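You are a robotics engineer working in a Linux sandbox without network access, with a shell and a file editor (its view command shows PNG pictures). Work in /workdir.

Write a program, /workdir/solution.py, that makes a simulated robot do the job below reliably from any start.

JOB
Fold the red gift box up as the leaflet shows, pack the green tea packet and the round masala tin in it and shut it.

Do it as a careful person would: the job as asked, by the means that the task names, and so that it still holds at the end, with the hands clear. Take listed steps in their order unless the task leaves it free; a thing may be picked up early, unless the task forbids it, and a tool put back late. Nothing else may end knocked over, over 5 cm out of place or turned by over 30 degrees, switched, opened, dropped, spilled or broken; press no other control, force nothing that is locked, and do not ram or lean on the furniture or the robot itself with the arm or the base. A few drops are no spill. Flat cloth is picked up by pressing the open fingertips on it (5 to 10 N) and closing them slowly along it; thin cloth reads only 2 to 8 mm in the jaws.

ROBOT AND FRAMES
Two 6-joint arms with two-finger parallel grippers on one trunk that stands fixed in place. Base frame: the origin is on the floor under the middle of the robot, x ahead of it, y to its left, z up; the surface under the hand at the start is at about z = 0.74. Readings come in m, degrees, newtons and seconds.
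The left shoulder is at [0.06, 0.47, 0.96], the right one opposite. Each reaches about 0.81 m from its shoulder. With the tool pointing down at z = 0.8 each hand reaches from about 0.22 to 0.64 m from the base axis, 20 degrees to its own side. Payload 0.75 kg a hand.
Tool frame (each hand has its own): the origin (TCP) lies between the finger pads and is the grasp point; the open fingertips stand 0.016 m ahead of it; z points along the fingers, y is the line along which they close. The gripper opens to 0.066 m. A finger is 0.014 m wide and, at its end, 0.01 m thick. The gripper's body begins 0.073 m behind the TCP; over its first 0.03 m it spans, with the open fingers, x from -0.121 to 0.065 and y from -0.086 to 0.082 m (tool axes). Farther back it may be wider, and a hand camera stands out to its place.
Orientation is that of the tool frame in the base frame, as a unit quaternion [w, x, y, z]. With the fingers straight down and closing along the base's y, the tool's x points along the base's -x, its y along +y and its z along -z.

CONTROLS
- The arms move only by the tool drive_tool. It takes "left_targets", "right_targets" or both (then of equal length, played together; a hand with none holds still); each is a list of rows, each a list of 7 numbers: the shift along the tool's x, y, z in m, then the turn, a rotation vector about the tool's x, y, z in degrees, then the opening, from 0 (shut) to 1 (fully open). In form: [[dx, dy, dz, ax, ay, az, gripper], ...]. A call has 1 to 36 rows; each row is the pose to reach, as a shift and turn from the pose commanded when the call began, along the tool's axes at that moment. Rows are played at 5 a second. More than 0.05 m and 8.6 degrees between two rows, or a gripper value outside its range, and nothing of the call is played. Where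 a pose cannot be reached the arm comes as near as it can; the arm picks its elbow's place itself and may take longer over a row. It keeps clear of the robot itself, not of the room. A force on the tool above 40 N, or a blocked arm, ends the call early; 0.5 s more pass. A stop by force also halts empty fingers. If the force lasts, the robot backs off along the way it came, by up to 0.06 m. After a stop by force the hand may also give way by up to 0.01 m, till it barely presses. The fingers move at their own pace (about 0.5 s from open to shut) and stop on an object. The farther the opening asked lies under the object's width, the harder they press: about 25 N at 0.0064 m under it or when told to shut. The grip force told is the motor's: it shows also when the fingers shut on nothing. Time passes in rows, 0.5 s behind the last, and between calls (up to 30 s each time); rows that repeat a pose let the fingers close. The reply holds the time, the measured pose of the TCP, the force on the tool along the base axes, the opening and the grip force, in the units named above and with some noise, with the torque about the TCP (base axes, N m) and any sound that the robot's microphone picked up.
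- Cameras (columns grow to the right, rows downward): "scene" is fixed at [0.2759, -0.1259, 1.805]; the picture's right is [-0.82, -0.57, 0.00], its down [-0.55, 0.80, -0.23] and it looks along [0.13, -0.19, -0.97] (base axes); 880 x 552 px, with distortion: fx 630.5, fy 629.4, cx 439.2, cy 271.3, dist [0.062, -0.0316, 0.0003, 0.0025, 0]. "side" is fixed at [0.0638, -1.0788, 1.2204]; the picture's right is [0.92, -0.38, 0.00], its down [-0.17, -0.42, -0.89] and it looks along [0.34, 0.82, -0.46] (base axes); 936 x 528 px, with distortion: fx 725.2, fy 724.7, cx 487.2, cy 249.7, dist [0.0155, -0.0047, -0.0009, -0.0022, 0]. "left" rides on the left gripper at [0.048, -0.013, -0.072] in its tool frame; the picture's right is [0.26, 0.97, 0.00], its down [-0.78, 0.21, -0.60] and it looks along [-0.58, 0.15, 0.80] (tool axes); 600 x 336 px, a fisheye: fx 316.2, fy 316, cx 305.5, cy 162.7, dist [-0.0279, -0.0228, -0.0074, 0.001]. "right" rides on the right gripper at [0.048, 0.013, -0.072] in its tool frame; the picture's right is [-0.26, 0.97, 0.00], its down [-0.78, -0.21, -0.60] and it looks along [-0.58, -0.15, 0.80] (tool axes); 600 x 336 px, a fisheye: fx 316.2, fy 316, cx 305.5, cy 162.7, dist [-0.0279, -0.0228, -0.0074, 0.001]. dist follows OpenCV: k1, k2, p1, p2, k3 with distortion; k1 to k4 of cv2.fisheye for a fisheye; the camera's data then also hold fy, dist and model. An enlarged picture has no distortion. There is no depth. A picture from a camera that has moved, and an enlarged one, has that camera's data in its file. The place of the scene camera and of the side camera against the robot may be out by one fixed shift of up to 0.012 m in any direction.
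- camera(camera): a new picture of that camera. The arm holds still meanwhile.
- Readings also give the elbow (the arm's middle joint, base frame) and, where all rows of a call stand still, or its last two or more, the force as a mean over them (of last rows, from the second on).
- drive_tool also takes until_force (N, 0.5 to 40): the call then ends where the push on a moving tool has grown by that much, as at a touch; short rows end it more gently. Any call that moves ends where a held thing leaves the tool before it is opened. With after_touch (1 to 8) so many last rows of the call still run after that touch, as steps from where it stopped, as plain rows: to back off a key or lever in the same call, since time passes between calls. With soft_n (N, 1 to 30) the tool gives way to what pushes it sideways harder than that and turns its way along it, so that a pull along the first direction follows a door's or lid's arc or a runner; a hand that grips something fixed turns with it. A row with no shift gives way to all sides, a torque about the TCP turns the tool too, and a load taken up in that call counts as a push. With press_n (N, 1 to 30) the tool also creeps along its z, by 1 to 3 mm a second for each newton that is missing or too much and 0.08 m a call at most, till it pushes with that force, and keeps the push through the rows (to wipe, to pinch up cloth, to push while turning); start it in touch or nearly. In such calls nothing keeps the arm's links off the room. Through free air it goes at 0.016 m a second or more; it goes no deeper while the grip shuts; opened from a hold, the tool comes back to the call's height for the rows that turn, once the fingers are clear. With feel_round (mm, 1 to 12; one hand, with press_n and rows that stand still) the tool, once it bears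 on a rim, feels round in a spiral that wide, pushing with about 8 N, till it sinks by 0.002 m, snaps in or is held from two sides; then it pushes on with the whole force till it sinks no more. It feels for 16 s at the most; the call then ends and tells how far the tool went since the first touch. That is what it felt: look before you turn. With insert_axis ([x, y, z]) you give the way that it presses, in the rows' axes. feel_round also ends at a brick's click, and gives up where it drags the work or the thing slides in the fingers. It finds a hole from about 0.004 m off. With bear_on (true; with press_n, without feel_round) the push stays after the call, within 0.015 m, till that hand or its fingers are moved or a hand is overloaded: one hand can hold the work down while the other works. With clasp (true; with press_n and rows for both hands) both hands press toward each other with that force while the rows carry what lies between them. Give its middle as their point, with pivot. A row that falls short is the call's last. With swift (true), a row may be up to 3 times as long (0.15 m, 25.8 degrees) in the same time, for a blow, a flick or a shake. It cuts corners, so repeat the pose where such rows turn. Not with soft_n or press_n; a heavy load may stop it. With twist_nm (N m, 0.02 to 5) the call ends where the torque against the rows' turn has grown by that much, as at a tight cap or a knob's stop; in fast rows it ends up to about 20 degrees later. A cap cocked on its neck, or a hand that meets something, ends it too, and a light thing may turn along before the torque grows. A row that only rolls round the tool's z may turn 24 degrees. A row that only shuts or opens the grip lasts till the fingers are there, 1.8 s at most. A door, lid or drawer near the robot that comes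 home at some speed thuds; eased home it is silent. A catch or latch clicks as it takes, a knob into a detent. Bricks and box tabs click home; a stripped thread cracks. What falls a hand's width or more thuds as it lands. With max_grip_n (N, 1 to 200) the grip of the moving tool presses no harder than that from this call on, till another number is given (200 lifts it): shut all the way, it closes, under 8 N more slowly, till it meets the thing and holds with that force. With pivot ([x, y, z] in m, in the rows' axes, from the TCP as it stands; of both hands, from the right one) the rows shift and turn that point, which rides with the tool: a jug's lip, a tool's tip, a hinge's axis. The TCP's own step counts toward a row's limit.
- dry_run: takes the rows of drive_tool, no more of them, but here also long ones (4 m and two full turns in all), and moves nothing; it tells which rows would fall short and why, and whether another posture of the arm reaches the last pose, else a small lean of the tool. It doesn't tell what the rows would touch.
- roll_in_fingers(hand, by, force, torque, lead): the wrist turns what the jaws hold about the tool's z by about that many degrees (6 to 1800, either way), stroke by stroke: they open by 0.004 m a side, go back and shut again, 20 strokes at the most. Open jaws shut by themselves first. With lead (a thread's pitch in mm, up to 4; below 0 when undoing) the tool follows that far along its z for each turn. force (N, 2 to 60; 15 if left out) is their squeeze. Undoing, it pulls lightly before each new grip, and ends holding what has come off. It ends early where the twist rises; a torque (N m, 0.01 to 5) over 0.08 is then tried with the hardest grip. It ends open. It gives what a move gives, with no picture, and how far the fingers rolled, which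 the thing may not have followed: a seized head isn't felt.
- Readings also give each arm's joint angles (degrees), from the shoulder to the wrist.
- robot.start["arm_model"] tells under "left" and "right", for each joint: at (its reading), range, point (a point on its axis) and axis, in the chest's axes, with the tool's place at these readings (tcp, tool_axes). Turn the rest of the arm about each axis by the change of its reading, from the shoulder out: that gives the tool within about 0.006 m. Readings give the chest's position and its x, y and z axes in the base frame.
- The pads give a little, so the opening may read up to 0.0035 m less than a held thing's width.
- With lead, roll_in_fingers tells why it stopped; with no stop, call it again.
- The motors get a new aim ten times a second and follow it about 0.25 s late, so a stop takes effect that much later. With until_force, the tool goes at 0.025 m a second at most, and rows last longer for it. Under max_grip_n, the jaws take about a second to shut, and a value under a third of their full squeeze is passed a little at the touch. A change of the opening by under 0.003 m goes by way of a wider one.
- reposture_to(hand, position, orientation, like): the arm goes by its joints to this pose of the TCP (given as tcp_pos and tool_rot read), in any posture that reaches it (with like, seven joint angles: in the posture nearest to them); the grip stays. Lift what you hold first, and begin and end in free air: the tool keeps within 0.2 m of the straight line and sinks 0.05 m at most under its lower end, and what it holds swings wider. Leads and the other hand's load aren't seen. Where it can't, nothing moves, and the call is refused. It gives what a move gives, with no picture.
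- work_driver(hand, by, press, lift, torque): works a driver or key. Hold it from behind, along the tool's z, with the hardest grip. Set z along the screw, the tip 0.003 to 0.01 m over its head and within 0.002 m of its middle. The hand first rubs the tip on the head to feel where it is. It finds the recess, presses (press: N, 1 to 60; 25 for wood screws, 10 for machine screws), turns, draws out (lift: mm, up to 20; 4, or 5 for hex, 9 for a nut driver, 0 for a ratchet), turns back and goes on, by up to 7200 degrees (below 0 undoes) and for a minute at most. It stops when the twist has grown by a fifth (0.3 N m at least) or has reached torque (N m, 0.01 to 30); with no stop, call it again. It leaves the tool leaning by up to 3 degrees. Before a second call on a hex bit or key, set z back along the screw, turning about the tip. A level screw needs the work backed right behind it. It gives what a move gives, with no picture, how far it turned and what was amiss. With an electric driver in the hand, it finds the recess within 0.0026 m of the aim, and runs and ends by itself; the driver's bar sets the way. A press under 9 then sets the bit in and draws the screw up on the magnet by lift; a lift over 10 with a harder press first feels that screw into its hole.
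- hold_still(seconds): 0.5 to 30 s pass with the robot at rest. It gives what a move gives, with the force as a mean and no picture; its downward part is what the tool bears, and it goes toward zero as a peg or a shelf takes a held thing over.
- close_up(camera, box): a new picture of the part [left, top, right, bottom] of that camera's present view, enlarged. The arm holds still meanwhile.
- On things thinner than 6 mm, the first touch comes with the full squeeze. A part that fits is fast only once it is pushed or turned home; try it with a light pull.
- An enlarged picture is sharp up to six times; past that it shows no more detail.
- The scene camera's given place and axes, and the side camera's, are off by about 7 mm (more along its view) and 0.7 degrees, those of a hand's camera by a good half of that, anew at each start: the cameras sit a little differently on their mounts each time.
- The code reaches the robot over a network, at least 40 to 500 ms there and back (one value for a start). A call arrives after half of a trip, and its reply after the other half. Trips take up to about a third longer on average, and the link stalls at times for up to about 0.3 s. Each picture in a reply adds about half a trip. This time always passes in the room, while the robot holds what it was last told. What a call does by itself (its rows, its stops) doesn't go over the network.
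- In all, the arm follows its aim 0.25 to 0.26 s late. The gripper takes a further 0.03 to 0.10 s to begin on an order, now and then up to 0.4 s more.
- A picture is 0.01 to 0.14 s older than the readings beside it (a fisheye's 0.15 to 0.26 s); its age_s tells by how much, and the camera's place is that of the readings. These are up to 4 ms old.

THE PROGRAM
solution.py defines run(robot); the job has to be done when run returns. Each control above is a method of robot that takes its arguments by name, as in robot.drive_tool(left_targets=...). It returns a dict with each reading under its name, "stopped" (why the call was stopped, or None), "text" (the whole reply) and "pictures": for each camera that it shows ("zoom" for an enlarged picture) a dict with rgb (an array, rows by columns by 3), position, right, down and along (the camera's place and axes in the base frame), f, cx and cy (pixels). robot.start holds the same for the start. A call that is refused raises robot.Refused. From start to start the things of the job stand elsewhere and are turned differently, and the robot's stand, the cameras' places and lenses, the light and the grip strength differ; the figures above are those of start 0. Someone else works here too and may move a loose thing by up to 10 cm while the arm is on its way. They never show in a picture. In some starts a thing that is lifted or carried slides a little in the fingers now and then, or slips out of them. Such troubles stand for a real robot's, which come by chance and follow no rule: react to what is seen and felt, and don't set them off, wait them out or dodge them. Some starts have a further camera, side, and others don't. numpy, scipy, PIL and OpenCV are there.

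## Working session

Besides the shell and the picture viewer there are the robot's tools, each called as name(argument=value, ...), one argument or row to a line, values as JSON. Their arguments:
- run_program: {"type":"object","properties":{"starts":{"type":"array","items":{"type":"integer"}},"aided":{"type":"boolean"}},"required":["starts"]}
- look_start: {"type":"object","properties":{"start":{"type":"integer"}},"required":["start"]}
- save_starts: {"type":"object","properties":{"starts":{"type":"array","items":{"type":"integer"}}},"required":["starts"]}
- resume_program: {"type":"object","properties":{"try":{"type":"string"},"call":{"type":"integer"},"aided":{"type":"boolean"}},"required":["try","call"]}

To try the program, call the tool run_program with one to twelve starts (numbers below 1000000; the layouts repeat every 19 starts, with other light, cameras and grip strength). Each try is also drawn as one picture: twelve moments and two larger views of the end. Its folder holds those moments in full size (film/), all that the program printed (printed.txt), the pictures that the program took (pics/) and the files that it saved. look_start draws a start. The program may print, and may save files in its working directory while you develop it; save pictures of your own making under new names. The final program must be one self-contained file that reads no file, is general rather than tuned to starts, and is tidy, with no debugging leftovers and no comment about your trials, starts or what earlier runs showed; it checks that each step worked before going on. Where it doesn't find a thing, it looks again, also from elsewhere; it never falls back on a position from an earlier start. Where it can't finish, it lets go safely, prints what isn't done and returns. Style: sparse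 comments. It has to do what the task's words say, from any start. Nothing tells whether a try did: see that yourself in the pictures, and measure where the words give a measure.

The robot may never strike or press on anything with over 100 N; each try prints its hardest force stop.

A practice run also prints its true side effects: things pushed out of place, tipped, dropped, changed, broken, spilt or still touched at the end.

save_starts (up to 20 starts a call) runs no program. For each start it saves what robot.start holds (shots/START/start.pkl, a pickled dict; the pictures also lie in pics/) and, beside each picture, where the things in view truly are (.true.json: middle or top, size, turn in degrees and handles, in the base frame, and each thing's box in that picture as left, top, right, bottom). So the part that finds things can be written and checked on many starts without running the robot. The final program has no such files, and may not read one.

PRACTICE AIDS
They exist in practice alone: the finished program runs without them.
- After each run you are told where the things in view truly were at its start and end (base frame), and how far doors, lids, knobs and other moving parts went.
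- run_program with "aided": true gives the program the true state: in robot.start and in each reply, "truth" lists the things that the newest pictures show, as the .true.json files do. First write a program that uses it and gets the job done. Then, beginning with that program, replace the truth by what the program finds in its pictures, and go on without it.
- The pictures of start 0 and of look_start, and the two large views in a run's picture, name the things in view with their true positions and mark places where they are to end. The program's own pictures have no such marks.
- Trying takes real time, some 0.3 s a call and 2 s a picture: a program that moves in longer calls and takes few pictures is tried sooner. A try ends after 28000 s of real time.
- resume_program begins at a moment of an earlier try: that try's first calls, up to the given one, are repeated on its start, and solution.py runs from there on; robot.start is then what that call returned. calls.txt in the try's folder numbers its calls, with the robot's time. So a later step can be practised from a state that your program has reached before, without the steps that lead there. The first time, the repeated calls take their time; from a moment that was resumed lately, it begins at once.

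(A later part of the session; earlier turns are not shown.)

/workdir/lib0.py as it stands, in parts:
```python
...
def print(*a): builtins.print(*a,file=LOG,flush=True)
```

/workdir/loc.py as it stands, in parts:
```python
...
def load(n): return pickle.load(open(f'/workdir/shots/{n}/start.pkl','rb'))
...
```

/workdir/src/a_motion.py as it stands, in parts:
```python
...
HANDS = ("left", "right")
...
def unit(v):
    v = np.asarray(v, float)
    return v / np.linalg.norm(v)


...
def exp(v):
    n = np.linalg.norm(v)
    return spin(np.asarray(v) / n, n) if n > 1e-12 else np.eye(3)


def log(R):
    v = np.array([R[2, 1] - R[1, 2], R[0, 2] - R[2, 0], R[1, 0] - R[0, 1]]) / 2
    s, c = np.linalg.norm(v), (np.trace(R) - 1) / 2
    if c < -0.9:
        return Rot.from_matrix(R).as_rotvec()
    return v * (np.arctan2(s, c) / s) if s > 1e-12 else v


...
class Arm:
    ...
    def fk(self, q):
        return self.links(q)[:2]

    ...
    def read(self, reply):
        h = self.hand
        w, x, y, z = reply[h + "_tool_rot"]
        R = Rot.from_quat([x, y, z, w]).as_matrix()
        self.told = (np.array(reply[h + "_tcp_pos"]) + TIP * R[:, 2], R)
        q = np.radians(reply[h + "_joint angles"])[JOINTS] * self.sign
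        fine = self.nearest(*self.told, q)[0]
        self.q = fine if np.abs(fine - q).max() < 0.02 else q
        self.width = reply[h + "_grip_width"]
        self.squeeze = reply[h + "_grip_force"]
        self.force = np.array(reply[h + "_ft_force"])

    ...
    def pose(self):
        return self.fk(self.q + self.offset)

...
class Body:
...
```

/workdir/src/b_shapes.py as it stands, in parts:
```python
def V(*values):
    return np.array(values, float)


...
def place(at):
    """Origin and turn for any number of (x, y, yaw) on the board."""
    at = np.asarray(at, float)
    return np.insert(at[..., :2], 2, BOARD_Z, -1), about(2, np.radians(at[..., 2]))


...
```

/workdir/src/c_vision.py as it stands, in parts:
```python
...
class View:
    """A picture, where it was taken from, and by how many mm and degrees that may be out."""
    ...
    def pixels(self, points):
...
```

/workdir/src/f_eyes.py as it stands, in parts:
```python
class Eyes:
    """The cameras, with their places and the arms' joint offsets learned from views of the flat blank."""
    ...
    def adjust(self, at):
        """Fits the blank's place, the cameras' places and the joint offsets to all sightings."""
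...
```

```bash
cd /workdir; cat loc.py; cat > t13.py <<'EOF'
exec(open('loc.py').read())
import pickle
class R0:
    def __init__(s,n): s.start=pickle.load(open(f'shots/{n}/start.pkl','rb'))
SETS=[]
for n in (16,0,13,4,6,20,21,24,29,34):
    D=pickle.load(open(f'runs/065_start{n}/calib.pkl','rb'))
    r=R0(n); b=Body(r); e=Eyes(r,b); e.sightings=D['sight']
    t=D['T']['']; true=V(*t['centre'][:2],t['yaw'])
    at=e.adjust(D['at'])
    ok=[d for d in D['data'] if d['ok']]
    origin,B=place(at); rows=[]
    for (camera,q,eye,C,w),d in zip(e.sightings,ok):
        p,R=e.pose(camera,q)
        r6=np.r_[(p-R@C.T@eye-origin)@B*1000,np.degrees(log(B.T@R@C.T))]
        rows.append((camera,r6,q,d['way'],np.linalg.norm(w@r6)))
    for h in HANDS:
        A=np.array([r[1] for r in rows if r[0]==h]); print(n,h,len(A),'rms',np.sqrt((A**2).mean(0)).round(2),'max',np.abs(A).max(0).round(1))
    if n in(16,20):
        for r in rows[1:]: print('  ',r[0][0],r[1].round(1),np.degrees(r[2]).round(),r[3].round(),round(r[4],1))
    SETS.append((n,b,e,true,at,ok))
EOF
python3 t13.py
```

```text
import pickle,sys,json,glob,time
for _f in sorted(glob.glob('/workdir/src/[a-y]_*.py')): exec(open(_f).read())
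np.set_printoptions(precision=3,suppress=True,linewidth=200)
def note(*a): pass
def load(n): return pickle.load(open(f'/workdir/shots/{n}/start.pkl','rb'))
def truth(n):
    T={}
    for f in glob.glob(f'/workdir/shots/{n}/pics/*.true.json'):
        j=json.load(open(f))
        for t in (j if isinstance(j,list) else j.get('things',j)): T[t['name']]=t
    return T
def tat(t): return V(*t['centre'][:2],t['yaw'])
def draw(fit,k,scale=1):
    v=fit.views[k]; im=cv2.resize(v.picture['rgb'][...,::-1],None,fx=scale,fy=scale); _,_,_,e=fit.edges(k)
    if not len(e[0]): return im
    st,off,sight=responses(v,*e,1.5); hit=(st*np.exp(-.25*(off/1.5)**2)).max(1)>.22
    for q,h,s,d in zip(v.pixels(e[0]),hit,sight,e[2]):
        if abs(q).max()<2000: cv2.circle(im,tuple(((q+.5)*scale).astype(int)),2,((255,255,0) if d else (0,255,0)) if h else (255,0,0) if s else (0,160,255),-1)
    return im
def tile(ims,cols,w,f='v/m.png'):
    ims=[cv2.resize(i,(w,int(w*.62)),interpolation=cv2.INTER_AREA) for i in ims]; ims+=[ims[0]*0]*(-len(ims)%cols)
    cv2.imwrite('/workdir/'+f,np.vstack([np.hstack(ims[i:i+cols]) for i in range(0,len(ims),cols)]))
16 left 9 rms [0.41 0.58 0.61 0.16 0.28 0.09] max [0.7 0.8 1.1 0.3 0.5 0.2]
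16 right 18 rms [0.44 0.44 0.54 0.18 0.21 0.08] max [1.2 1.  1.2 0.4 0.4 0.2]
   l [-0.4  0.1 -0.6 -0.  -0.3 -0.2] [-51.  26.  96. -32.  35.  -3.] [-1.  1. -1. -1. -1.  1.] 1.1
   l [-0.   0.7  0.3 -0.3 -0.2  0.1] [-67.  43.  68.  19.  57. -14.] [-1.  1. -1.  1.  1. -1.] 1.3
   l [-0.3  0.8 -1.1 -0.1 -0.5  0. ] [-46.  61.  37. -34.  67. -31.] [ 1.  1. -1. -1.  1. -1.] 1.6
   l [-0.6 -0.7 -0.5  0.  -0.3 -0.1] [-37.  44.  73. -41.  61.  77.] [ 1. -1.  1. -1. -1.  1.] 1.8
   l [-0.5  0.4  0.3 -0.2 -0.1 -0.1] [-61.  41.  62.  18.  52. 139.] [-1. -1. -1.  1. -1.  1.] 0.8
   l [-0.4 -0.4 -0.3 -0.1 -0.4  0. ] [-54.  57.  36.  -3.  68. 150.] [ 1.  1. -1. -1.  1.  1.] 1.0
   l [ 0.7 -0.1  0.5 -0.1 -0.2 -0.1] [-67.  34.  90.  58.  25. 124.] [-1. -1.  1.  1. -1. -1.] 1.2
   l [-0.1  0.8  0.8 -0.3 -0.  -0. ] [ -74.   58.   38.   30.   69. -143.] [-1.  1. -1. -1.  1. -1.] 1.2
   l [ 0.2 -0.7 -0.6  0.  -0.2  0. ] [ -45.   40.   82.  -49.   28. -144.] [ 1. -1.  1. -1. -1. -1.] 1.2
   r [ 1.2 -0.1 -0.4  0.2 -0.1  0.1] [ 57.  34.  82. -22.  72.  12.] [ 1.  1. -1. -1. -1. -1.] 1.6
   r [-0.7 -0.   0.2  0.1 -0.2 -0.2] [ 42.  13. 111.  -5.  47. -23.] [-1. -1.  1.  1. -1. -1.] 0.7
   r [-0.7 -0.3 -0.1  0.1 -0.2  0. ] [23. 56. 49. 31. 99. -2.] [-1.  1. -1.  1.  1.  1.] 0.9
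   r [-0.4  0.8  1.2 -0.1 -0.   0. ] [  9.  23. 116.  62.  61.  22.] [-1. -1.  1.  1. -1.  1.] 1.4
   r [-0.   0.3  0.4 -0.1 -0.4  0.1] [ 30.  11. 141. 134.  25.   1.] [ 1. -1.  1.  1. -1. -1.] 1.2
   r [-0.1  0.   0.5 -0.  -0.1  0. ] [  14.   34.   91.   31.   70. -134.] [-1.  1. -1. -1.  1. -1.] 0.7
   r [-0.4  0.2 -0.3 -0.  -0.2  0.1] [  38.   44.   62.   -1.   80. -136.] [ 1.  1. -1. -1.  1. -1.] 0.7
   r [ 0.3 -0.7 -1.1  0.4 -0.4  0.1] [  70.   38.   82.  -45.   78. -155.] [ 1. -1.  1. -1. -1. -1.] 1.2
   r [-0.  -0.5 -0.4  0.3 -0.3  0.1] [ 64.  20. 126. -97.  39. -86.] [-1. -1.  1. -1. -1.  1.] 1.5
   r [ 0.4 -0.2 -0.4  0.2 -0.   0.1] [ 61.  56.  45. -38. 106. -73.] [-1.  1. -1.  1.  1.  1.] 0.5
   r [ 0.1  0.5  0.4  0.1 -0.  -0.1] [  25.   10.  128.   37.   25. -153.] [-1. -1.  1.  1. -1. -1.] 0.8
   r [-0.3 -0.4  0.   0.2 -0.3  0.1] [ 42.  11. 121.  -3.  26. 153.] [ 1.  1. -1. -1.  1.  1.] 0.8
   r [-0.4  0.1  0.3 -0.1 -0.2  0. ] [ 25.  38.  78.  25.  65. 167.] [-1.  1. -1.  1.  1.  1.] 0.9
   r [-0.2 -0.5 -0.7  0.2 -0.2  0.1] [ 49.  56.  38. -12.  92. 156.] [ 1.  1. -1. -1.  1. -1.] 0.8
   r [-0.1 -0.5 -0.5  0.3 -0.2 -0. ] [ 65.  40.  74. -37.  74. 169.] [ 1. -1.  1. -1. -1.  1.] 0.9
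   r [-0.4  0.1  0.4  0.1 -0.1 -0. ] [  11.   27.  104. -142.  -58.   23.] [0. 0. 0. 0. 0. 0.] 0.7
   r [ 0.1 -0.2 -0.5  0.  -0.2  0. ] [  30.   57.   41. -167.  -97.    5.] [ 1.  1. -1. -1. -1. -1.] 1.0
   r [ 0.1 -1.  -0.5  0.1 -0.2  0. ] [ 56.  52.  47. 157. -87. -24.] [ 1. -1.  1.  1.  1. -1.] 0.9
0 left 3 rms [0.14 0.2  0.19 0.07 0.06 0.08] max [0.2 0.3 0.2 0.1 0.1 0.1]
0 right 17 rms [0.34 0.25 0.61 0.13 0.21 0.09] max [0.6 0.5 2.2 0.2 0.5 0.2]
13 left 5 rms [0.45 0.3  0.36 0.11 0.2  0.13] max [0.9 0.7 0.6 0.2 0.3 0.2]
13 right 18 rms [0.45 0.42 0.44 0.14 0.18 0.12] max [1.  1.  1.  0.2 0.3 0.3]
4 left 9 rms [0.33 0.19 0.29 0.09 0.15 0.06] max [0.6 0.4 0.4 0.2 0.2 0.1]
4 right 18 rms [0.32 0.24 0.44 0.16 0.11 0.08] max [0.6 0.5 1.1 0.4 0.3 0.1]
6 left 9 rms [0.28 0.24 0.43 0.16 0.15 0.08] max [0.4 0.6 0.9 0.3 0.3 0.1]
6 right 18 rms [0.42 0.32 0.5  0.16 0.12 0.14] max [1.2 0.7 1.5 0.4 0.3 0.4]
20 left 9 rms [0.13 0.3  0.2  0.11 0.11 0.05] max [0.3 0.5 0.3 0.2 0.2 0.1]
20 right 18 rms [0.47 0.47 0.39 0.13 0.14 0.09] max [1.3 1.1 0.9 0.3 0.3 0.2]
   l [-0.  -0.1 -0.3  0.  -0.1  0. ] [-55.  36.  77. -25.  40. -15.] [-1.  1. -1. -1. -1.  1.] 0.4
   l [ 0.   0.2 -0.2  0.2 -0.  -0. ] [-44.  54.  58. -57.  54.  13.] [ 1.  1. -1. -1.  1.  1.] 0.6
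   l [ 0.1 -0.2 -0.   0.  -0.1  0. ] [-52.  34.  96. -83.  26.  32.] [-1. -1.  1. -1. -1.  1.] 0.4
   l [-0.3  0.  -0.2  0.1  0.  -0.1] [-58.  52.  49.   1.  62.  61.] [-1.  1. -1.  1.  1.  1.] 0.6
   l [-0.2 -0.2 -0.2  0.  -0.2 -0. ] [-66.  36.  78.  41.  38.  86.] [-1. -1.  1.  1. -1.  1.] 0.4
   l [-0.   0.5 -0.1 -0.1  0.   0.1] [-59.  60.  38.   5.  45. 162.] [ 1.  1. -1. -1.  1.  1.] 0.5
   l [ 0.1  0.4  0.2 -0.1 -0.1  0. ] [-68.  59.  40.  18.  56. -50.] [-1. -1.  1.  1.  1. -1.] 0.8
   l [-0.1 -0.3 -0.2  0.2 -0.1 -0. ] [ -54.   42.   75.  -22.   23. -150.] [ 1. -1.  1. -1. -1. -1.] 0.4
   l [-0.1 -0.4 -0.2  0.1 -0.1 -0.1] [ -57.   54.   47.   -6.   49. -152.] [-1.  1. -1.  1.  1. -1.] 0.6
   r [0.6 0.6 0.1 0.  0.1 0.1] [ 50.  25.  97. -23.  64.   8.] [ 1.  1. -1. -1. -1. -1.] 0.7
   r [-0.1  0.2  0.2  0.2  0.   0.1] [ 62.  47.  69. -33. 109. -10.] [ 1.  1. -1. -1.  1. -1.] 0.9
   r [-0.1  0.4 -0.9 -0.2  0.2  0. ] [ 17.  39.  77.  21.  94. -25.] [-1. -1.  1.  1. -1. -1.] 1.1
   r [ 1.1  0.3  0.   0.1 -0.  -0. ] [ 30.   7. 130.  -4.  24. -77.] [ 1. -1.  1. -1. -1. -1.] 1.1
   r [-0.3 -0.3  0.6 -0.   0.1 -0. ] [  64.   24.  114.  -62.   54. -162.] [ 1.  1. -1. -1.  1. -1.] 0.5
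   r [ 0.2 -0.4 -0.6  0.2 -0.3  0.2] [  45.   35.   72.  -20.   78. -166.] [-1.  1. -1.  1.  1. -1.] 1.1
   r [ 0.1  0.1 -0.5 -0.   0.1 -0.1] [  35.   58.   39.   -8.  107. -151.] [-1.  1. -1.  1.  1.  1.] 0.7
   r [ 0.3  0.1 -0.2 -0.1  0.1  0. ] [   0.   24.  109.   46.   58. -162.] [-1. -1.  1.  1. -1. -1.] 0.7
   r [0.2 0.1 0.5 0.  0.3 0. ] [ 15.   8. 145. 118.  35.   5.] [ 1. -1.  1.  1. -1.  1.] 0.6
   r [-1.3  1.1  0.6 -0.3  0.3 -0.2] [ 11.  62.  38.  41. 111.  83.] [-1.  1. -1. -1.  1.  1.] 2.0
   r [ 0.1 -0.6 -0.1 -0.2 -0.   0.1] [  9.  24. 107.  43.  55. 147.] [-1. -1.  1.  1. -1.  1.] 0.7
   r [-0.   0.   0.1  0.   0.   0.1] [ 44.  55.  46. -15. 109. 167.] [ 1.  1. -1. -1.  1.  1.] 0.3
   r [-0.1 -0.   0.   0.   0.1 -0. ] [ 51.  36.  78. -24.  78. 164.] [ 1. -1.  1. -1. -1. -1.] 0.3
   r [ 0.4  0.1  0.   0.1  0.1 -0. ] [ 57.   8. 126. -39.  39. 120.] [ 1. -1.  1. -1. -1. -1.] 0.5
   r [-0.1 -0.2  0.3  0.   0.  -0. ] [  46.    6.  147. -153.   30.  -87.] [-1. -1.  1. -1. -1. -1.] 0.5
   r [-0.4 -0.5 -0.1 -0.  -0.   0. ] [  23.   51.   55. -167.  -89.   -4.] [0. 0. 0. 0. 0. 0.] 0.6
   r [ 0.5 -0.8 -0.1  0.   0.  -0. ] [ 59.  13. 121. 136. -55. 155.] [ 1. -1.  1.  1.  1.  1.] 1.0
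   r [ 0.  -0.7 -0.5 -0.2  0.1 -0. ] [ 41.  50.  50. 163. -88.  34.] [-1.  1. -1.  1. -1. -1.] 1.1
21 left 9 rms [0.58 0.37 0.28 0.13 0.24 0.14] max [1.1 0.9 0.6 0.3 0.4 0.3]
21 right 18 rms [0.44 0.34 0.24 0.17 0.19 0.11] max [0.8 0.8 0.5 0.3 0.4 0.2]
24 left 9 rms [0.71 0.41 0.17 0.17 0.32 0.15] max [1.6 0.8 0.4 0.2 0.4 0.3]
24 right 18 rms [0.67 0.35 0.32 0.2  0.18 0.11] max [2.  0.9 0.7 0.4 0.4 0.3]
29 left 8 rms [0.59 0.36 0.53 0.11 0.28 0.13] max [0.9 0.5 1.  0.2 0.4 0.3]
29 right 17 rms [0.41 0.3  0.36 0.11 0.13 0.11] max [0.8 0.6 0.7 0.2 0.3 0.3]
34 left 9 rms [0.29 0.22 0.26 0.07 0.13 0.11] max [0.7 0.5 0.5 0.1 0.3 0.2]
34 right 18 rms [0.32 0.37 0.47 0.14 0.09 0.1 ] max [0.9 0.6 1.2 0.3 0.2 0.2]
```

```bash
cd /workdir; cat > t14.py <<'EOF'
exec(open('t13.py').read().replace("print(","(lambda *a:0)("))
ims=[]
for n,b,e,true,at,ok in SETS[:6]:
  for h in HANDS:
    d=[d for d in ok if d['cam']==h][1]
    eye,R=e.pose(h,d['q']); v=View(d['pic'],eye,R,e.grey[h],None)
    p,Rt=b.arm[h].fk(d['q']+b.arm[h].offset)
    w=d['reply'][h+'_grip_width']*1000
    im=cv2.resize(d['pic']['rgb'][...,::-1],None,fx=2,fy=2)
    for s in (1,-1):
        for c in ((7,0),(-7,0),(7,10),(-7,10)):
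            q=v.pixels(p+Rt@V(c[0],s*(w/2+c[1]),0)/1000)
            cv2.circle(im,tuple(((q+.5)*2).astype(int)),2,(0,255,0),-1)
    ims.append(im)
cv2.imwrite('v/m.png',np.vstack([ims[0],ims[1]]))
EOF
python3 t14.py
```

```text
(no output)
```

View /workdir/v/m.png

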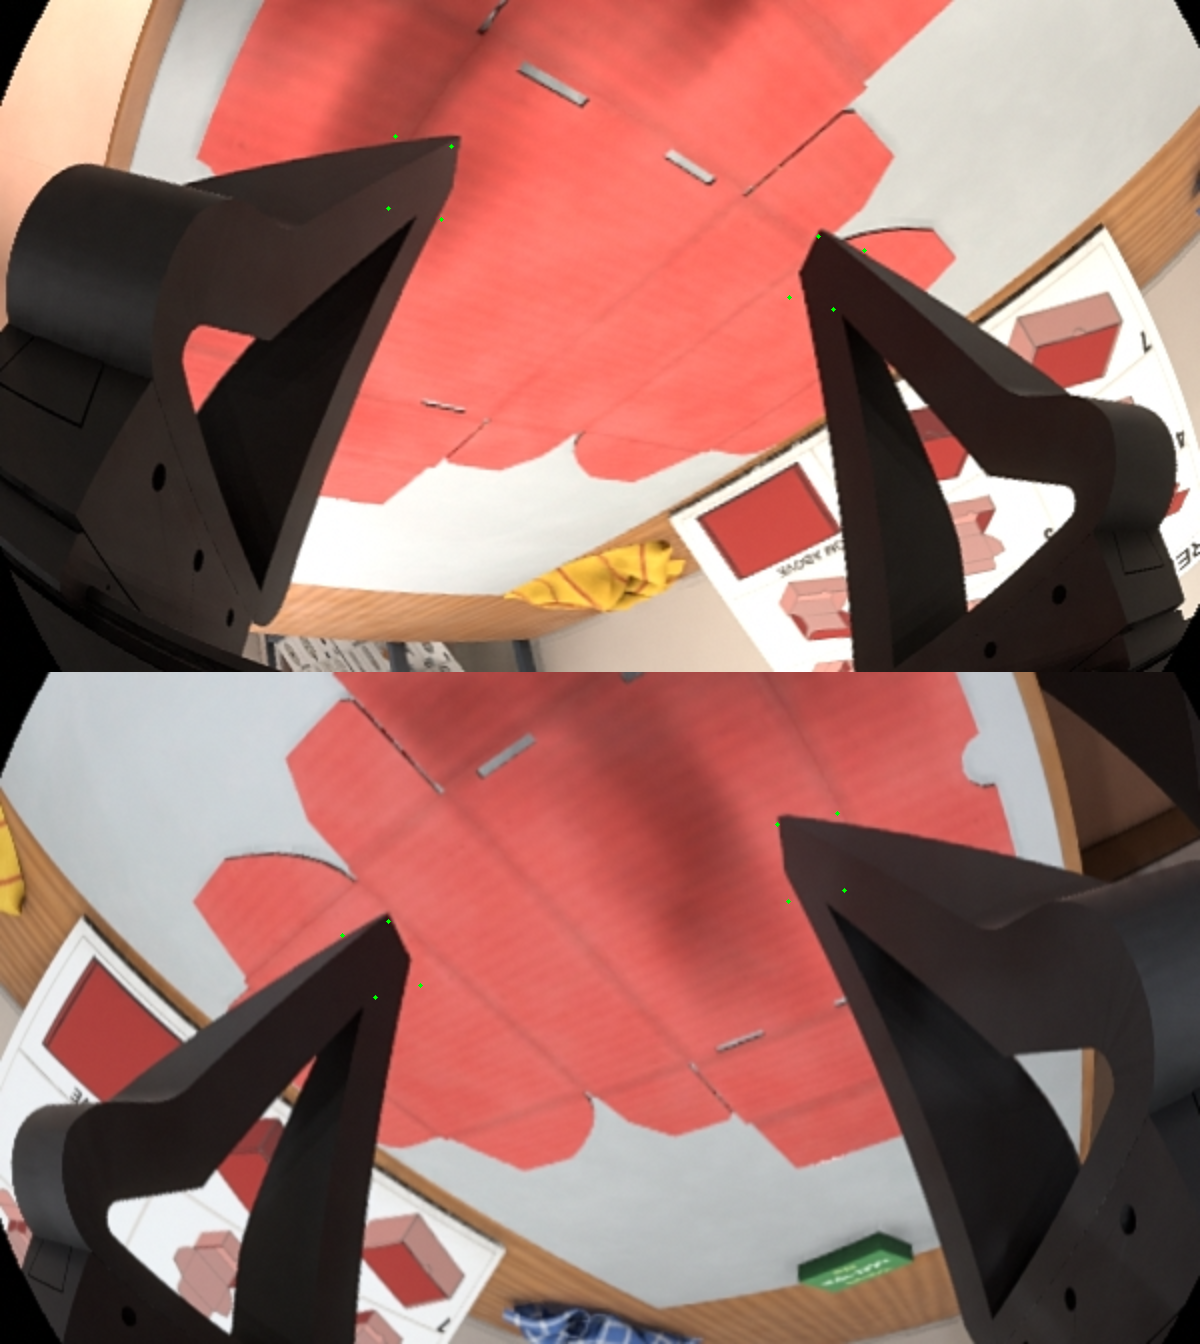

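```bash
cd /workdir; cat > t14.py <<'EOF'
exec(open('t13.py').read().replace("print(","(lambda *a:0)("))
def tips(pics,guess):
    im=np.median([p['rgb'].max(2) for p in pics],0).astype(np.float32); out=[]
    for g,o in zip(guess,guess[::-1]):
        line=np.arange(-22,22,.25); u,v=np.meshgrid(g[0]+line,g[1]+line)
        patch=cv2.remap(im,u.astype(np.float32),v.astype(np.float32),cv2.INTER_LINEAR)
        lo,hi=np.percentile(patch,(8,70)); dark=patch<(lo+hi)/2
        d=unit(o-g); d=d+V(d[1],-d[0])*np.sign(d[0])*1.2
        s=np.where(dark,u*d[0]+v*d[1],-1e9); k=s>s.max()-.5
        out.append((u[k].mean(),v[k].mean()))
    return np.array(out)
OBS=[]
for n,b,e,true,at,ok in SETS:
  for h in HANDS:
    ds=[d for d in ok if d['cam']==h]; d=ds[0]
    eye,C=e.mount[h]; f=e.fix[h]; v=View(d['pic'],eye+f[:3],exp(f[3:])@C,e.grey[h],None)
    g=v.pixels(V((-7,33,0),(-7,-33,0))/1000); t=tips([x['pic'] for x in ds],g)
    OBS.append((n,h,v,t,np.mean([x['reply'][h+'_grip_width'] for x in ds])))
def res(x,v,t): return (v.pixels(V((x[0],x[1],x[2]),(x[0],-x[1],x[2]))/1000).astype(float)-t).ravel()
x=least_squares(lambda x:np.concatenate([res(x,o[2],o[3]) for o in OBS]),[-7,33,0],diff_step=1e-2,x_scale=1).x if 0 else None
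def num(f,x):
    x=np.array(x,float)
    for _ in range(6):
        r=f(x); J=np.array([(f(x+.05*e)-r)/.05 for e in np.eye(len(x))]).T; x-=np.linalg.lstsq(J,r,rcond=None)[0]
    return x
for hh in (HANDS,('left',),('right',)): x=num(lambda x:np.concatenate([res(x,o[2],o[3]) for o in OBS if o[1] in hh]),[-7,33,0]); print(hh,x)
for n,h,v,t,w in OBS:
    f=lambda s:(v.pixels((V((x[0],x[1],x[2]),(x[0],-x[1],x[2]))+s)/1000).astype(float)-t).ravel()
    s=num(f,[0,0,0]); print(n,h,s.round(1),np.abs(f(s)).max().round(2),round(w,4))
EOF
python3 t14.py
```

```text
('left', 'right') [ 2.313 32.459 -0.639]
('left',) [ 3.098 31.89  -1.663]
('right',) [ 1.628 32.975  0.228]
16 left [-0.3  0.8  1.9] 1.37 0.0658
16 right [ 0.   0.2 -0. ] 2.0 0.066
0 left [-0.2  1.8  1.2] 1.56 0.0658
0 right [ 0.4  0.  -0.7] 1.92 0.0655
13 left [-0.1  0.8  1.4] 1.49 0.066
13 right [ 0.4 -0.1 -0.4] 2.14 0.066
4 left [ 0.2 -0.3  0.3] 1.62 0.0659
4 right [ 0.1 -0.   0.2] 1.66 0.0659
6 left [ 0.3  0.1 -0.4] 1.84 0.0662
6 right [ 0.  -0.1  0.7] 1.74 0.066
20 left [0.  0.3 0.7] 1.58 0.0661
20 right [-0.4 -0.1  0.2] 2.01 0.066
21 left [0.6 0.3 0.4] 1.65 0.0661
21 right [-0.4 -0.   0.1] 1.97 0.0657
24 left [-0.7  0.4  2.2] 1.36 0.0661
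24 right [-0.1 -0.   0.6] 1.76 0.0662
29 left [-1.1  0.3  2.8] 1.09 0.066
29 right [-0.5  0.2 -0.3] 1.74 0.0663
34 left [-0.3  0.1  1.3] 1.36 0.0659
34 right [ 0.7 -0.  -0.2] 1.71 0.0659
```

```bash
cd /workdir; cat src_old_dev.py; python3 -c "
import pickle
D=pickle.load(open('runs/065_start16/calib.pkl','rb'))
for k,v in D['T'].items(): print(repr(k),v)
" | cut -c1-330; ls -la --time-style=full-iso runs/065_start16 runs/065_start34| head -30; ls -la --time-style=full-iso solution.py
```

```text
import time, pickle
np.set_printoptions(precision=4,suppress=True,linewidth=200)
LOG=open('log.txt','a')
def note(*a): print(*a,file=LOG,flush=True)
def show(b,h,tag=''):
    a=b.arm[h]; (p,R),(g,G)=a.pose(),a.goal()
    note(tag,h[0],'t',b.reply.get('clock'),'p',p,'e',np.round((p-g)*1000,1),np.round(np.degrees(log(R@G.T)),1),'F',a.force,'w %.1f %.0fN'%(a.width*1000,a.squeeze),*re.findall(r'.*(?:click|thud|sound|heard).*',b.reply['text']))
def angles(r):
    T={t['name'].replace('red gift box','').strip():t for t in r['truth']}
    s=' '.join(''.join(w[0] for w in n.split())+'=%.0f'%t['now'] for n,t in sorted(T.items()) if 'now' in t and abs(t['now'])>2)
    if '' in T: s+=' box %s yaw %s tilt %s'%(T['']['centre'],T['']['yaw'],T['']['tilt'])
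    return s
def thing(r,n): return [t for t in r['truth'] if t['name']==n][0]
def boxframe(r):
    t=thing(r,'red gift box'); return np.array(t['centre'])-[0,0,0.001],rot(Z,t['yaw'])
CAMS={}
def zoom(robot,cam,p,half):
    if cam not in CAMS: CAMS[cam]=robot.start['pictures'][cam] if cam in robot.start.get('pictures',{}) else robot.camera(camera=cam)['pictures'][cam]
    c=CAMS[cam]
    d=np.array(p)-c['position']; z=d@c['along']; u=c['cx']+c['f']*(d@c['right'])/z; v=c['cy']+c['f']*(d@c['down'])/z
    H,W=c['rgb'].shape[:2]; a=min(half*c['f']/z,W/2); b=a*H/W
    u=np.clip(u,a,W-a); v=np.clip(v,b,H-b)
    return robot.close_up(camera=cam,box=[int(u-a),int(v-b),int(u+a),int(v+b)])
class Dev:
    def __init__(s,robot,sync=('right','left')):
        s.robot=robot; s.b=Body(robot); s.r=s.b.arm['right']; s.l=s.b.arm['left']
        s.r.offset=np.radians([-0.1,-0.4,0.2,1.2,-0.7,-2.3]); s.l.offset=np.radians([0.1,1.2,-1.2,-1.9,1.6,-2.0])*s.l.sign; s.r.sync(); s.l.sync()
        s.T={}; s.upd(robot.start)
        for h in sync: s.b.repose(h,s.b.arm[h].aim)
    def upd(s,r=None):
        r=r or s.b.reply
        for t in r['truth']: s.T[t['name'].replace('red gift box','').strip()]=t
        if any(t['name']=='red gift box' for t in r['truth']): s.c,s.B=boxframe(r)
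    def ang(s,n): return s.T[n]['now'] if n in s.T else 0
    def W(s,x,y,z): return s.c+s.B@np.array([x,y,z])/1000
    def look(s,tag,at=(0,0,40),half=0.2,cam='side'):
        r=zoom(s.robot,cam,s.W(*at),half); s.upd(r); note(tag,angles(r))
    def sh(s,tag,h='right'):
        a=s.b.arm[h]; note(tag,'t',s.b.reply['clock'],'e',np.round((a.pose()[0]-a.goal()[0])*1000,1),'F',a.force,'w %.1f %.0fN'%(a.width*1000,a.squeeze),angles(s.b.reply),*re.findall(r'.*(?:click|thud|sound|heard).*',s.b.reply['text']))
    def pin(s,p,way,g=0.0,tilt=40,N=14,h='left'):
        way=unit(way); z=way*np.sin(np.radians(tilt))-Z*np.cos(np.radians(tilt)); R=frame(z,np.cross(Z,way)); a=s.b.arm[h]
        p=p+Z*0.007*np.sin(np.radians(tilt))
        s.b.move(**{h:[(p+0.1*Z-0.03*way,R,g,0*Z),(p+0.025*Z,R)]}); f0=a.force[2]
        for k in range(12):
            s.b.move(**{h:[(p+(0.012-0.004*k)*Z,R)]},step=0.005)
            e=(a.pose()[0]-a.goal()[0])[2]
            if a.force[2]>N: break
        s.sh('pin k=%d'%k,h)
    def unpin(s,h='left',back=0.1):
        p,R=s.b.arm[h].goal(); s.b.move(**{h:[(p+0.03*Z,R,None,0*Z)]},step=0.015); s.b.move(**{h:[(p+0.08*Z-back*R[:,2],R)]})

def world(d,pts,h='right',pose=None):
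    c,B=pose or (d.c,d.B); fix=V(0.0025,0,0) if h=='right' else 0*X
    out=[]
    for pt in pts:
        p,R,g,N=(*pt,None,None)[:4]
        out.append((c+fix+B@p/1000,B@R,None if g is None else g/1000,None if N is None else (-N*Z if np.isscalar(N) else B@N)))
    return out
def go(d,pts,h='right',**k): return d.b.move(**{h:world(d,pts,h)},**k)
def travel(d,pt,h='right',flip=False,high=0.9):
    a=d.b.arm[h]; p,R,g,_=world(d,[pt],h)[0]; p0,R0=a.goal(); g=a.grip if g is None else g
    def raised(p,R,f):
        for z in np.arange(max(high,p[2]),p[2]-.011,-.01):
            t=V(p[0],p[1],max(z,p[2])); q,room=a.ik(t,R,f)
            if room>0.03 or z<p[2]+.001: return t,q
        raise Trouble('no way up %s'%p)
    f0=a.aim[4]<0; a.bias*=.3
    t0,q0=raised(p0,R0,f0); t1,q1=raised(p,R,flip)
    rows=a.plan([(t0,R0,None,0*Z)],.04,7)
    if f0!=flip:
        d.b.play({h:rows}); d.b.repose(h,q1); rows=[]
    else:
        ts=np.linspace(0,1,60); L=[a.fk(q0+(q1-q0)*t) for t in ts]
        n=int(np.ceil(59*max(max(np.linalg.norm(u[0]-v[0])/.04,np.degrees(np.linalg.norm(log(u[1].T@v[1])))/7) for u,v in zip(L,L[1:]))))
        rows+=[(q0+(q1-q0)*t,g,0*Z) for t in np.arange(1,n+1)/n]
        d.b.play({h:rows},200)
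    d.b.move(**{h:[(p,R,g,0*Z)]},limit=200)
def p1(d,o,u,xdir,L,phi0,phi1,N=24,P=8,h='right',high=0.84,hold=0,most=46):
    b=d.b; a=b.arm[h]; ax=np.cross(u,Z); R0=aimed(-Z,xdir); R0=frame(-Z,u*np.sign(R0[:,1]@u))
    dd=min(9,(66-L*cosd(phi0))/2+1)
    def at(lam,w,N,g=None,up=0):
        S=rot(ax,lam)
        return (o-u*(dd+10)+S@u*(w/2+10)+up*Z,S@R0,w if g is None else g,N)
    flat=phi0<4; pose=d.c,d.B
    lam=-2.3 if flat else 2
    travel(d,at(lam,66,0,up=45),h,high=high); go(d,[at(lam,66,0,up=8)],h,step=.02); b.settle(h); d.sh('settled %s'%np.degrees(a.bias).round(2),h)
    go(d,[at(lam,66,0,up=2),at(lam,66,N/3,up=1),at(lam,66,N,up=1),at(lam,66,N,up=1)],h,step=0.004); out=[]
    T=lambda: np.dot(b.reply[h+'_wrist_torque'],d.B@ax)
    if flat:
        out.append('%.2f'%T())
        while lam<1 and T()>0.55:
            lam+=0.25; go(d,[at(lam,66,N,up=1)],h); out.append('%.2f'%T())
        gap=66-L-dd; dd-=gap-1
        w=66-gap+1
    else: w=L*cosd(phi0)+dd
    go(d,[at(lam,w,N,w-9,up=1)]*5,h,limit=P); d.sh('closed %s'%out,h)
    dd=a.width*1000+.5-L*cosd(phi0) if not flat else dd
    E=lambda f: np.array([dd+10+L*cosd(f),L*sind(f)-1])
    s=E(phi0)@[-sind(lam),cosd(lam)]; rows=[]
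    for f in np.linspace(phi0,phi1,int((phi1-phi0)/5)+2)[1:]:
        e=E(f); n=np.linalg.norm(e); lam=np.degrees(np.arctan2(e[1],e[0])-np.arcsin(s/n)); w=np.sqrt(n*n-s*s)-10
        rows.append(at(lam,w,N*.7,max(w-10,0)))
        if lam>most: break
    go(d,rows,h); d.sh('lean %.0f w %.0f'%(lam,w),h)
    if hold: b.take(d.robot.hold_still(seconds=hold)); d.sh('held',h)
    go(d,[at(lam,w,5),at(lam,(w+66)/2,5),at(lam,66,5),at(lam,66,0,up=5),at(lam,66,0,up=10)],h,limit=200)
    p,R=a.goal(); b.move(**{h:[(p-0.04*R[:,2],R)]},step=0.02); d.sh('away',h); d.upd()
def front(x,r,phi,g,N=0,sg=1,lam=None,off=0):
    t=V(0,-cosd(phi),sind(phi)); z=-t if lam is None else -V(0,-cosd(lam),sind(lam))
    return (V(x,-56,1)+r*t+off*np.cross(X,z),aimed(z,sg*X),g,N)
def slide(d,c1,yaw1,pt,h='right',lift=1.5):
    y0=np.degrees(np.arctan2(d.B[1,0],d.B[0,0])); c0=d.c; c1=V(*c1,c0[2]); n=int(max(abs(yaw1-y0)/5,np.linalg.norm(c1-c0)/.015))+2
    d.b.move(**{h:[world(d,[pt],h,(c0+(c1-c0)*t+lift*Z/1000,rot(Z,y0+(yaw1-y0)*t)))[0] for t in np.linspace(0,1,n)]})
    d.c,d.B=c1,rot(Z,yaw1)

def pin(d,p,way,tilt=40,N=12,g=66,h='left'):
    way=unit(way); z=way*sind(tilt)-Z*cosd(tilt); R=aimed(z,-Z); p=V(*p)+Z*7*sind(tilt)
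    travel(d,(p-40*z+10*Z,R,g,0),h,high=.88); go(d,[(p+8*Z,R)],h); d.b.settle(h,tol=.0015)
    go(d,[(p,R,g,0),(p,R,g,N/2),(p,R,g,N),(p,R,g,N)],h,step=.004); d.sh('pinned',h); d.upd()
def unpin(d,h='left'):
    p,R=d.b.arm[h].goal(); d.b.move(**{h:[(p,R,None,0*Z),(p+0.015*Z,R),(p+0.04*Z-0.08*R[:,2],R)]})
def earpose(s,end,eps,zc,az,tilt,phi,r=42,back=0):
    t=V(0,end*cosd(phi),sind(phi)); m=V(0,-end*sind(phi),cosd(phi)); e=cosd(eps)*X*s+sind(eps)*m; n=sind(eps)*X*s-cosd(eps)*m
    z=-V(s*sind(tilt)*cosd(az),sind(tilt)*sind(az),cosd(tilt)); R=aimed(z,-Z)
    C=np.array([[x,y,0] for x in(-7,7) for y in (-10,10)])@R.T
    return (V(83.3*s,56*end,1)+r*e+zc*t+n*(1-(C@n).min())-back*z,R,0,0)
def ear(d,s,end,flip=True,top=145,first=True):
    az,tilt=(-15,54) if end>0 else (0,52)
    P=lambda eps,zc,phi=80,back=0: earpose(s,end,eps,zc,az,tilt,phi,back=back)
    travel(d,P(-16,25,75,45),flip=flip,high=.9 if first else .7); d.b.settle('right',tol=.002); go(d,[P(-16,25,75)],step=.02); d.sh('behind')
    for e,z in ((20,25),(55,22),(90,20),(120,17),(top,15)):
        go(d,[P(e-17,z),P(e,z)],step=.008); d.sh(e)
    d.look('bent',(60,0,30),.2,cam='scene')
    d.b.take(d.robot.hold_still(seconds=6)); d.sh('held')
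    go(d,[P(e,z) for e,z in ((125,17),(105,19),(85,20),(60,22))]+[P(60,22,back=70)],step=.015); d.sh('free')
def rollpose(s,o,bend,g,h=8,y=-12,bx=None):
    e=lambda a: V(cosd(a),sind(a)); psi=o+bend
    c=V(86,1)+57.9*e(o)+4.8*e(o+max(bend*.28,bend-100)); n=e(psi-90)
    if psi<=90: q=c+56.6*e(psi)+n+V(10,-h)
    elif psi<=180: q=c+(56.6-h)*e(psi)+n+V(10,0)
    else: q=c+(46.6-h)*e(psi)+n
    if bx is not None: g=min(bx-q[0],66)
    return (V(s*(q[0]+g/2),y,q[1]),aimed(-Z,Y),g,0)
def pinchear(s,end,eps,phi,g,t0=30,e0=36,up=0,N=0,sg=1):
    t=V(0,end*cosd(phi),sind(phi)); m=V(0,-end*sind(phi),cosd(phi)); e=cosd(eps)*X*s+sind(eps)*m
    return (V(83.3*s,56*end,1)+e0*e+(t0+up)*t,aimed(-t,sg*e),g,N)
def repin(d,h='left',N=14): d.b.move(**{h:[(None,None,None,-N/2*Z),(None,None,None,-N*Z),(None,None,None,-N*Z)]})
def rimpin(d,s,N=12,tilt=52,y=-5,g=44):
    z=V(-s*sind(tilt),0,-cosd(tilt)); R=aimed(z,-Z); p=V(s*87,y,60)+8*z+7*V(-s*cosd(tilt),0,sind(tilt))
    travel(d,(p-30*z+15*Z,R,g,0),'left',high=.9); go(d,[(p+8*Z,R)],'left'); d.b.settle('left',tol=.0015)
    go(d,[(p,R,g,0),(p,R,g,N/2),(p,R,g,N),(p,R,g,N)],'left',step=.004); d.sh('pinned','left'); d.upd()
def wingpose(s,w,g,tilt=65,z=118,e=38,back=0,up=-1,yA=None):
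    d=V(-s*sind(tilt),0,-cosd(tilt)); n=V(s*sind(w),cosd(w),0)
    c=V(s*(77.7+e*cosd(w)+7*cosd(tilt)),56-e*sind(w),z)+n*(1+5*abs(cosd(w)))
    if yA is not None: g=yA-c[1]-5
    return (c+(5+g/2)*Y-back*d,aimed(d,up*Z),g,0)
def holdfront(d,s,tilt=50,x=27,z=41,N=10,end=-1,h='left'):
    w=V(-s*sind(tilt),0,-cosd(tilt)); R=aimed(w,-Z); p=V(s*x,end*57,z)
    travel(d,(p+40*Z,R,30,0),h,high=.9); d.b.settle(h,tol=.0015); go(d,[(p,R,30,0)],h,step=.012)
    go(d,[(p,R,g,0) for g in (15,0,0,0,0)]+[(p,R,0,N/2),(p,R,0,N),(p,R,0,N)],h); d.sh('holding',h); d.upd()
def letfront(d,h='left'):
    p,R=d.b.arm[h].goal(); d.b.move(**{h:[(p,R,0,0*Z),(p,R,.015),(p,R,.03),(p,R,.03),(p+0.045*Z,R),(p+0.07*Z-0.06*R[:,2],R)]})
def liftleft(d):
    a=d.l; p,R=a.pose(); up=R.T@Z
    d.b.take(d.robot.drive_tool(left_targets=[[*map(float,up*t),0,0,0,a.width/OPEN] for t in (.01,.02,.03,.04,.05,.06,.07)])); a.sync(); d.b.repose('left',a.aim)
def lidframe(lid,bw=90):
    u=V(0,cosd(bw),sind(bw)); l=V(0,cosd(bw+lid),sind(bw+lid)); return V(0,56,1)+58*u+109*l, bw+lid
def dirn(a): return V(0,cosd(a),sind(a))
def tuckpinch(th,g,lid=0,r=30,x=0,back=0,N=0,sx=-1):
    c,a=lidframe(lid); t=dirn(a+th)
    return (c+x*X+(r+back)*t,aimed(-t,sx*X),g,-N*dirn(a))
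def vgrip(lid,th,r=27,lean=0,gap=1,x=0,back=0,sx=-1):
    """tool axis leans by lean from the lid's plane, so that it points over the crease; B's inner corner on the tuck at r"""
    c,a=lidframe(lid); w=-dirn(a-lean); m=dirn(a-lean+90)
    B=c+r*dirn(a+th)+dirn(a+th-90)
    if lean>0:
        n=dirn(a-90); g=(gap+1-(B-c)@n)/(-m@n)
    else: g=(B-c)@m+1+gap
    return (B-m*g/2+x*X-back*w,aimed(w,sx*X),g,0)
'' {'name': 'red gift box', 'centre': [0.384, -0.132, 0.747], 'size': [0.171, 0.112, 0.002], 'yaw': -90.0, 'tilt': 0, 'foot_top_z': [0.746, 0.748], 'n': 107}
'green tea packet' {'name': 'green tea packet', 'centre': [0.448, 0.246, 0.754], 'size': [0.085, 0.052, 0.017], 'yaw': 20.0, 'tilt': 0, 'foot_top_z': [0.746, 0.763], 'n': 107}
'inside' {'name': 'red gift box inside', 'top': [0.388, -0.132, 0.748], 'size': [0.132, 0.086], 'yaw': -90.0, 'n': 107}
'round masala tin' {'name': 'round masala tin', 'centre': [0.346, 0.259, 0.754], 'size': [0.056, 0.056, 0.017], 'yaw': 31.0, 'tilt': 0, 'foot_top_z': [0.746, 0.763], 'n': 107}
'front wall' {'name': 'red gift box front wall', 'centre': [0.299, -0.132, 0.747], 'moves': 'turns', 'axis': [0.0, 1.0, 0.0], 'pivot': [0.328, -0.132, 0.747], 'now': 0.0, 'shut_open': [90.0, 0.0], 'n': 107}
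'right front ear' {'name': 'red gift box right front ear', 'centre': [0.301, -0.24, 0.747], 'handles': [[0.305, -0.259, 0.747]], 'moves': 'turns', 'axis': [-1.0, 0.0, 0.0], 'pivot': [0.299, -0.215, 0.747], 'now': -0.0, 'shut_open': [90.0, 0.0], 'n': 107}
'left front ear' {'name': 'red gift box left front ear', 'centre': [0.301, -0.024, 0.747], 'handles': [[0.304, -0.005, 0.747]], 'moves': 'turns', 'axis': [1.0, 0.0, 0.0], 'pivot': [0.298, -0.049, 0.747], 'now': -0.0, 'shut_open': [90.0, 0.0], 'n': 101}
'left inner wall' {'name': 'red gift box left inner wall', 'centre': [0.384, 0.045, 0.747], 'handles': [[0.384, 0.066, 0.747]], 'moves': 'turns', 'axis': [1.0, 0.0, 0.0], 'pivot': [0.384, 0.017, 0.747], 'now': -0.0, 'shut_open': [90.0, 0.0], 'n': 101}
'right outer wall' {'name': 'red gift box right outer wall', 'centre': [0.384, -0.247, 0.747], 'moves': 'turns', 'axis': [-1.0, 0.0, 0.0], 'pivot': [0.384, -0.218, 0.747], 'now': 0.0, 'shut_open': [90.0, 0.0], 'n': 107}
'left outer wall' {'name': 'red gift box left outer wall', 'centre': [0.384, -0.017, 0.747], 'moves': 'turns', 'axis': [1.0, 0.0, 0.0], 'pivot': [0.384, -0.046, 0.747], 'now': 0.0, 'shut_open': [90.0, 0.0], 'n': 101}
'grey work board' {'name': 'grey work board', 'centre': [0.457, -0.132, 0.743], 'size': [0.84, 0.42, 0.006], 'yaw': -90.0, 'tilt': 0, 'foot_top_z': [0.74, 0.746], 'n': 101}
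'back wall' {'name': 'red gift box back wall', 'centre': [0.469, -0.132, 0.747], 'moves': 'turns', 'axis': [0.0, -1.0, 0.0], 'pivot': [0.44, -0.132, 0.747], 'now': -0.0, 'shut_open': [90.0, 0.0], 'n': 101}
'left wall top' {'name': 'red gift box left wall top', 'centre': [0.384, 0.014, 0.747], 'moves': 'turns', 'axis': [1.0, 0.0, 0.0], 'pivot': [0.384, 0.012, 0.747], 'now': -0.0, 'shut_open': [90.0, 0.0], 'n': 101}
'right wall top' {'name': 'red gift box right wall top', 'centre': [0.384, -0.278, 0.747], 'moves': 'turns', 'axis': [-1.0, 0.0, 0.0], 'pivot': [0.384, -0.276, 0.747], 'now': -0.0, 'shut_open': [90.0, 0.0], 'n': 107}
'right back ear' {'name': 'red gift box right back ear', 'centre': [0.467, -0.24, 0.747], 'handles': [[0.464, -0.259, 0.747]], 'moves': 'turns', 'axis': [-1.0, 0.0, 0.0], 'pivot': [0.47, -0.215, 0.747], 'now': 0.0, 'shut_open': [90.0, 0.0], 'n': 107}
'left back ear' {'name': 'red gift box left back ear', 'centre': [0.467, -0.024, 0.747], 'handles': [[0.463, -0.005, 0.747]], 'moves': 'turns', 'axis': [1.0, 0.0, 0.0], 'pivot': [0.469, -0.049, 0.747], 'now': 0.0, 'shut_open': [90.0, 0.0], 'n': 101}
'right inner wall' {'name': 'red gift box right inner wall', 'centre': [0.384, -0.309, 0.747], 'handles': [[0.384, -0.33, 0.747]], 'moves': 'turns', 'axis': [-1.0, 0.0, 0.0], 'pivot': [0.384, -0.281, 0.747], 'now': -0.0, 'shut_open': [90.0, 0.0], 'n': 107}
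'right lid wing' {'name': 'red gift box right lid wing', 'centre': [0.555, -0.231, 0.747], 'handles': [[0.566, -0.251, 0.747]], 'moves': 'turns', 'axis': [-1.0, 0.0, 0.0], 'pivot': [0.552, -0.209, 0.747], 'now': 0.0, 'shut_open': [90.0, 0.0], 'n': 107}
'left lid wing' {'name': 'red gift box left lid wing', 'centre': [0.555, -0.033, 0.747], 'handles': [[0.566, -0.012, 0.747]], 'moves': 'turns', 'axis': [1.0, 0.0, 0.0], 'pivot': [0.552, -0.054, 0.747], 'now': 0.0, 'shut_open': [90.0, 0.0], 'n': 101}
'lid' {'name': 'red gift box lid', 'centre': [0.553, -0.132, 0.747], 'moves': 'turns', 'axis': [0.0, -1.0, 0.0], 'pivot': [0.498, -0.132, 0.747], 'now': -0.0, 'shut_open': [90.0, 0.0], 'n': 101}
'tuck flap' {'name': 'red gift box tuck flap', 'centre': [0.634, -0.132, 0.747], 'handles': [[0.652, -0.132, 0.747]], 'moves': 'turns', 'axis': [0.0, -1.0, 0.0], 'pivot': [0.608, -0.132, 0.747], 'now': -0.0, 'shut_open': [90.0, 0.0], 'n': 98}
'leaflet' {'name': 'leaflet', 'centre': [0.79, -0.113, 0.873], 'size': [0.42, 0.193, 0.265], 'yaw': -92.0, 'tilt': 0, 'foot_top_z': [0.74, 1.005], 'n': 97}
runs/065_start16:
total 19200
drwxr-xr-x  4 agent agent     4096 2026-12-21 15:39:05.073367452 +0000 .
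drwxr-xr-x 77 agent agent     4096 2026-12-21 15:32:45.001354353 +0000 ..
-rw-r--r--  1 agent agent 17958595 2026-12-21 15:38:46.189366801 +0000 calib.pkl
-rw-r--r--  1 agent agent     2304 1970-01-01 00:00:00.000000000 +0000 calls.txt
drwxr-xr-x  2 agent agent     4096 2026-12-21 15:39:05.029367451 +0000 film
-rw-r--r--  1 agent agent  1597884 1970-01-01 00:00:00.000000000 +0000 film.png
-rw-r--r--  1 agent agent     2041 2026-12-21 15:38:49.869366928 +0000 log.txt
drwxr-xr-x  2 agent agent     4096 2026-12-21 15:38:45.528605600 +0000 pics
-rw-r--r--  1 agent agent        0 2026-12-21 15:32:00.818162340 +0000 printed.txt
-rw-r--r--  1 agent agent    69757 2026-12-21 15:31:59.472836172 +0000 solution.py

runs/065_start34:
total 19060
drwxr-xr-x  4 agent agent     4096 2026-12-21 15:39:01.073367314 +0000 .
drwxr-xr-x 77 agent agent     4096 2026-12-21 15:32:45.001354353 +0000 ..
-rw-r--r--  1 agent agent 17958986 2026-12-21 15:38:46.341366807 +0000 calib.pkl
-rw-r--r--  1 agent agent     2292 1970-01-01 00:00:00.000000000 +0000 calls.txt
drwxr-xr-x  2 agent agent     4096 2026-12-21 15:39:01.037367313 +0000 film
-rw-r--r--  1 agent agent  1455246 1970-01-01 00:00:00.000000000 +0000 film.png
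-rw-r--r--  1 agent agent      842 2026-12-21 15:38:46.349366807 +0000 log.txt
drwxr-xr-x  2 agent agent     4096 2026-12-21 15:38:45.764717954 +0000 pics
-rw-r--r--  1 agent agent        0 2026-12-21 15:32:02.937352904 +0000 printed.txt
-rw-r--r--  1 agent agent    69757 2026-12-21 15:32:01.563533509 +0000 solution.py
-rw-r--r-- 1 agent agent 69757 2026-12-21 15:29:43.121348085 +0000 solution.py
```

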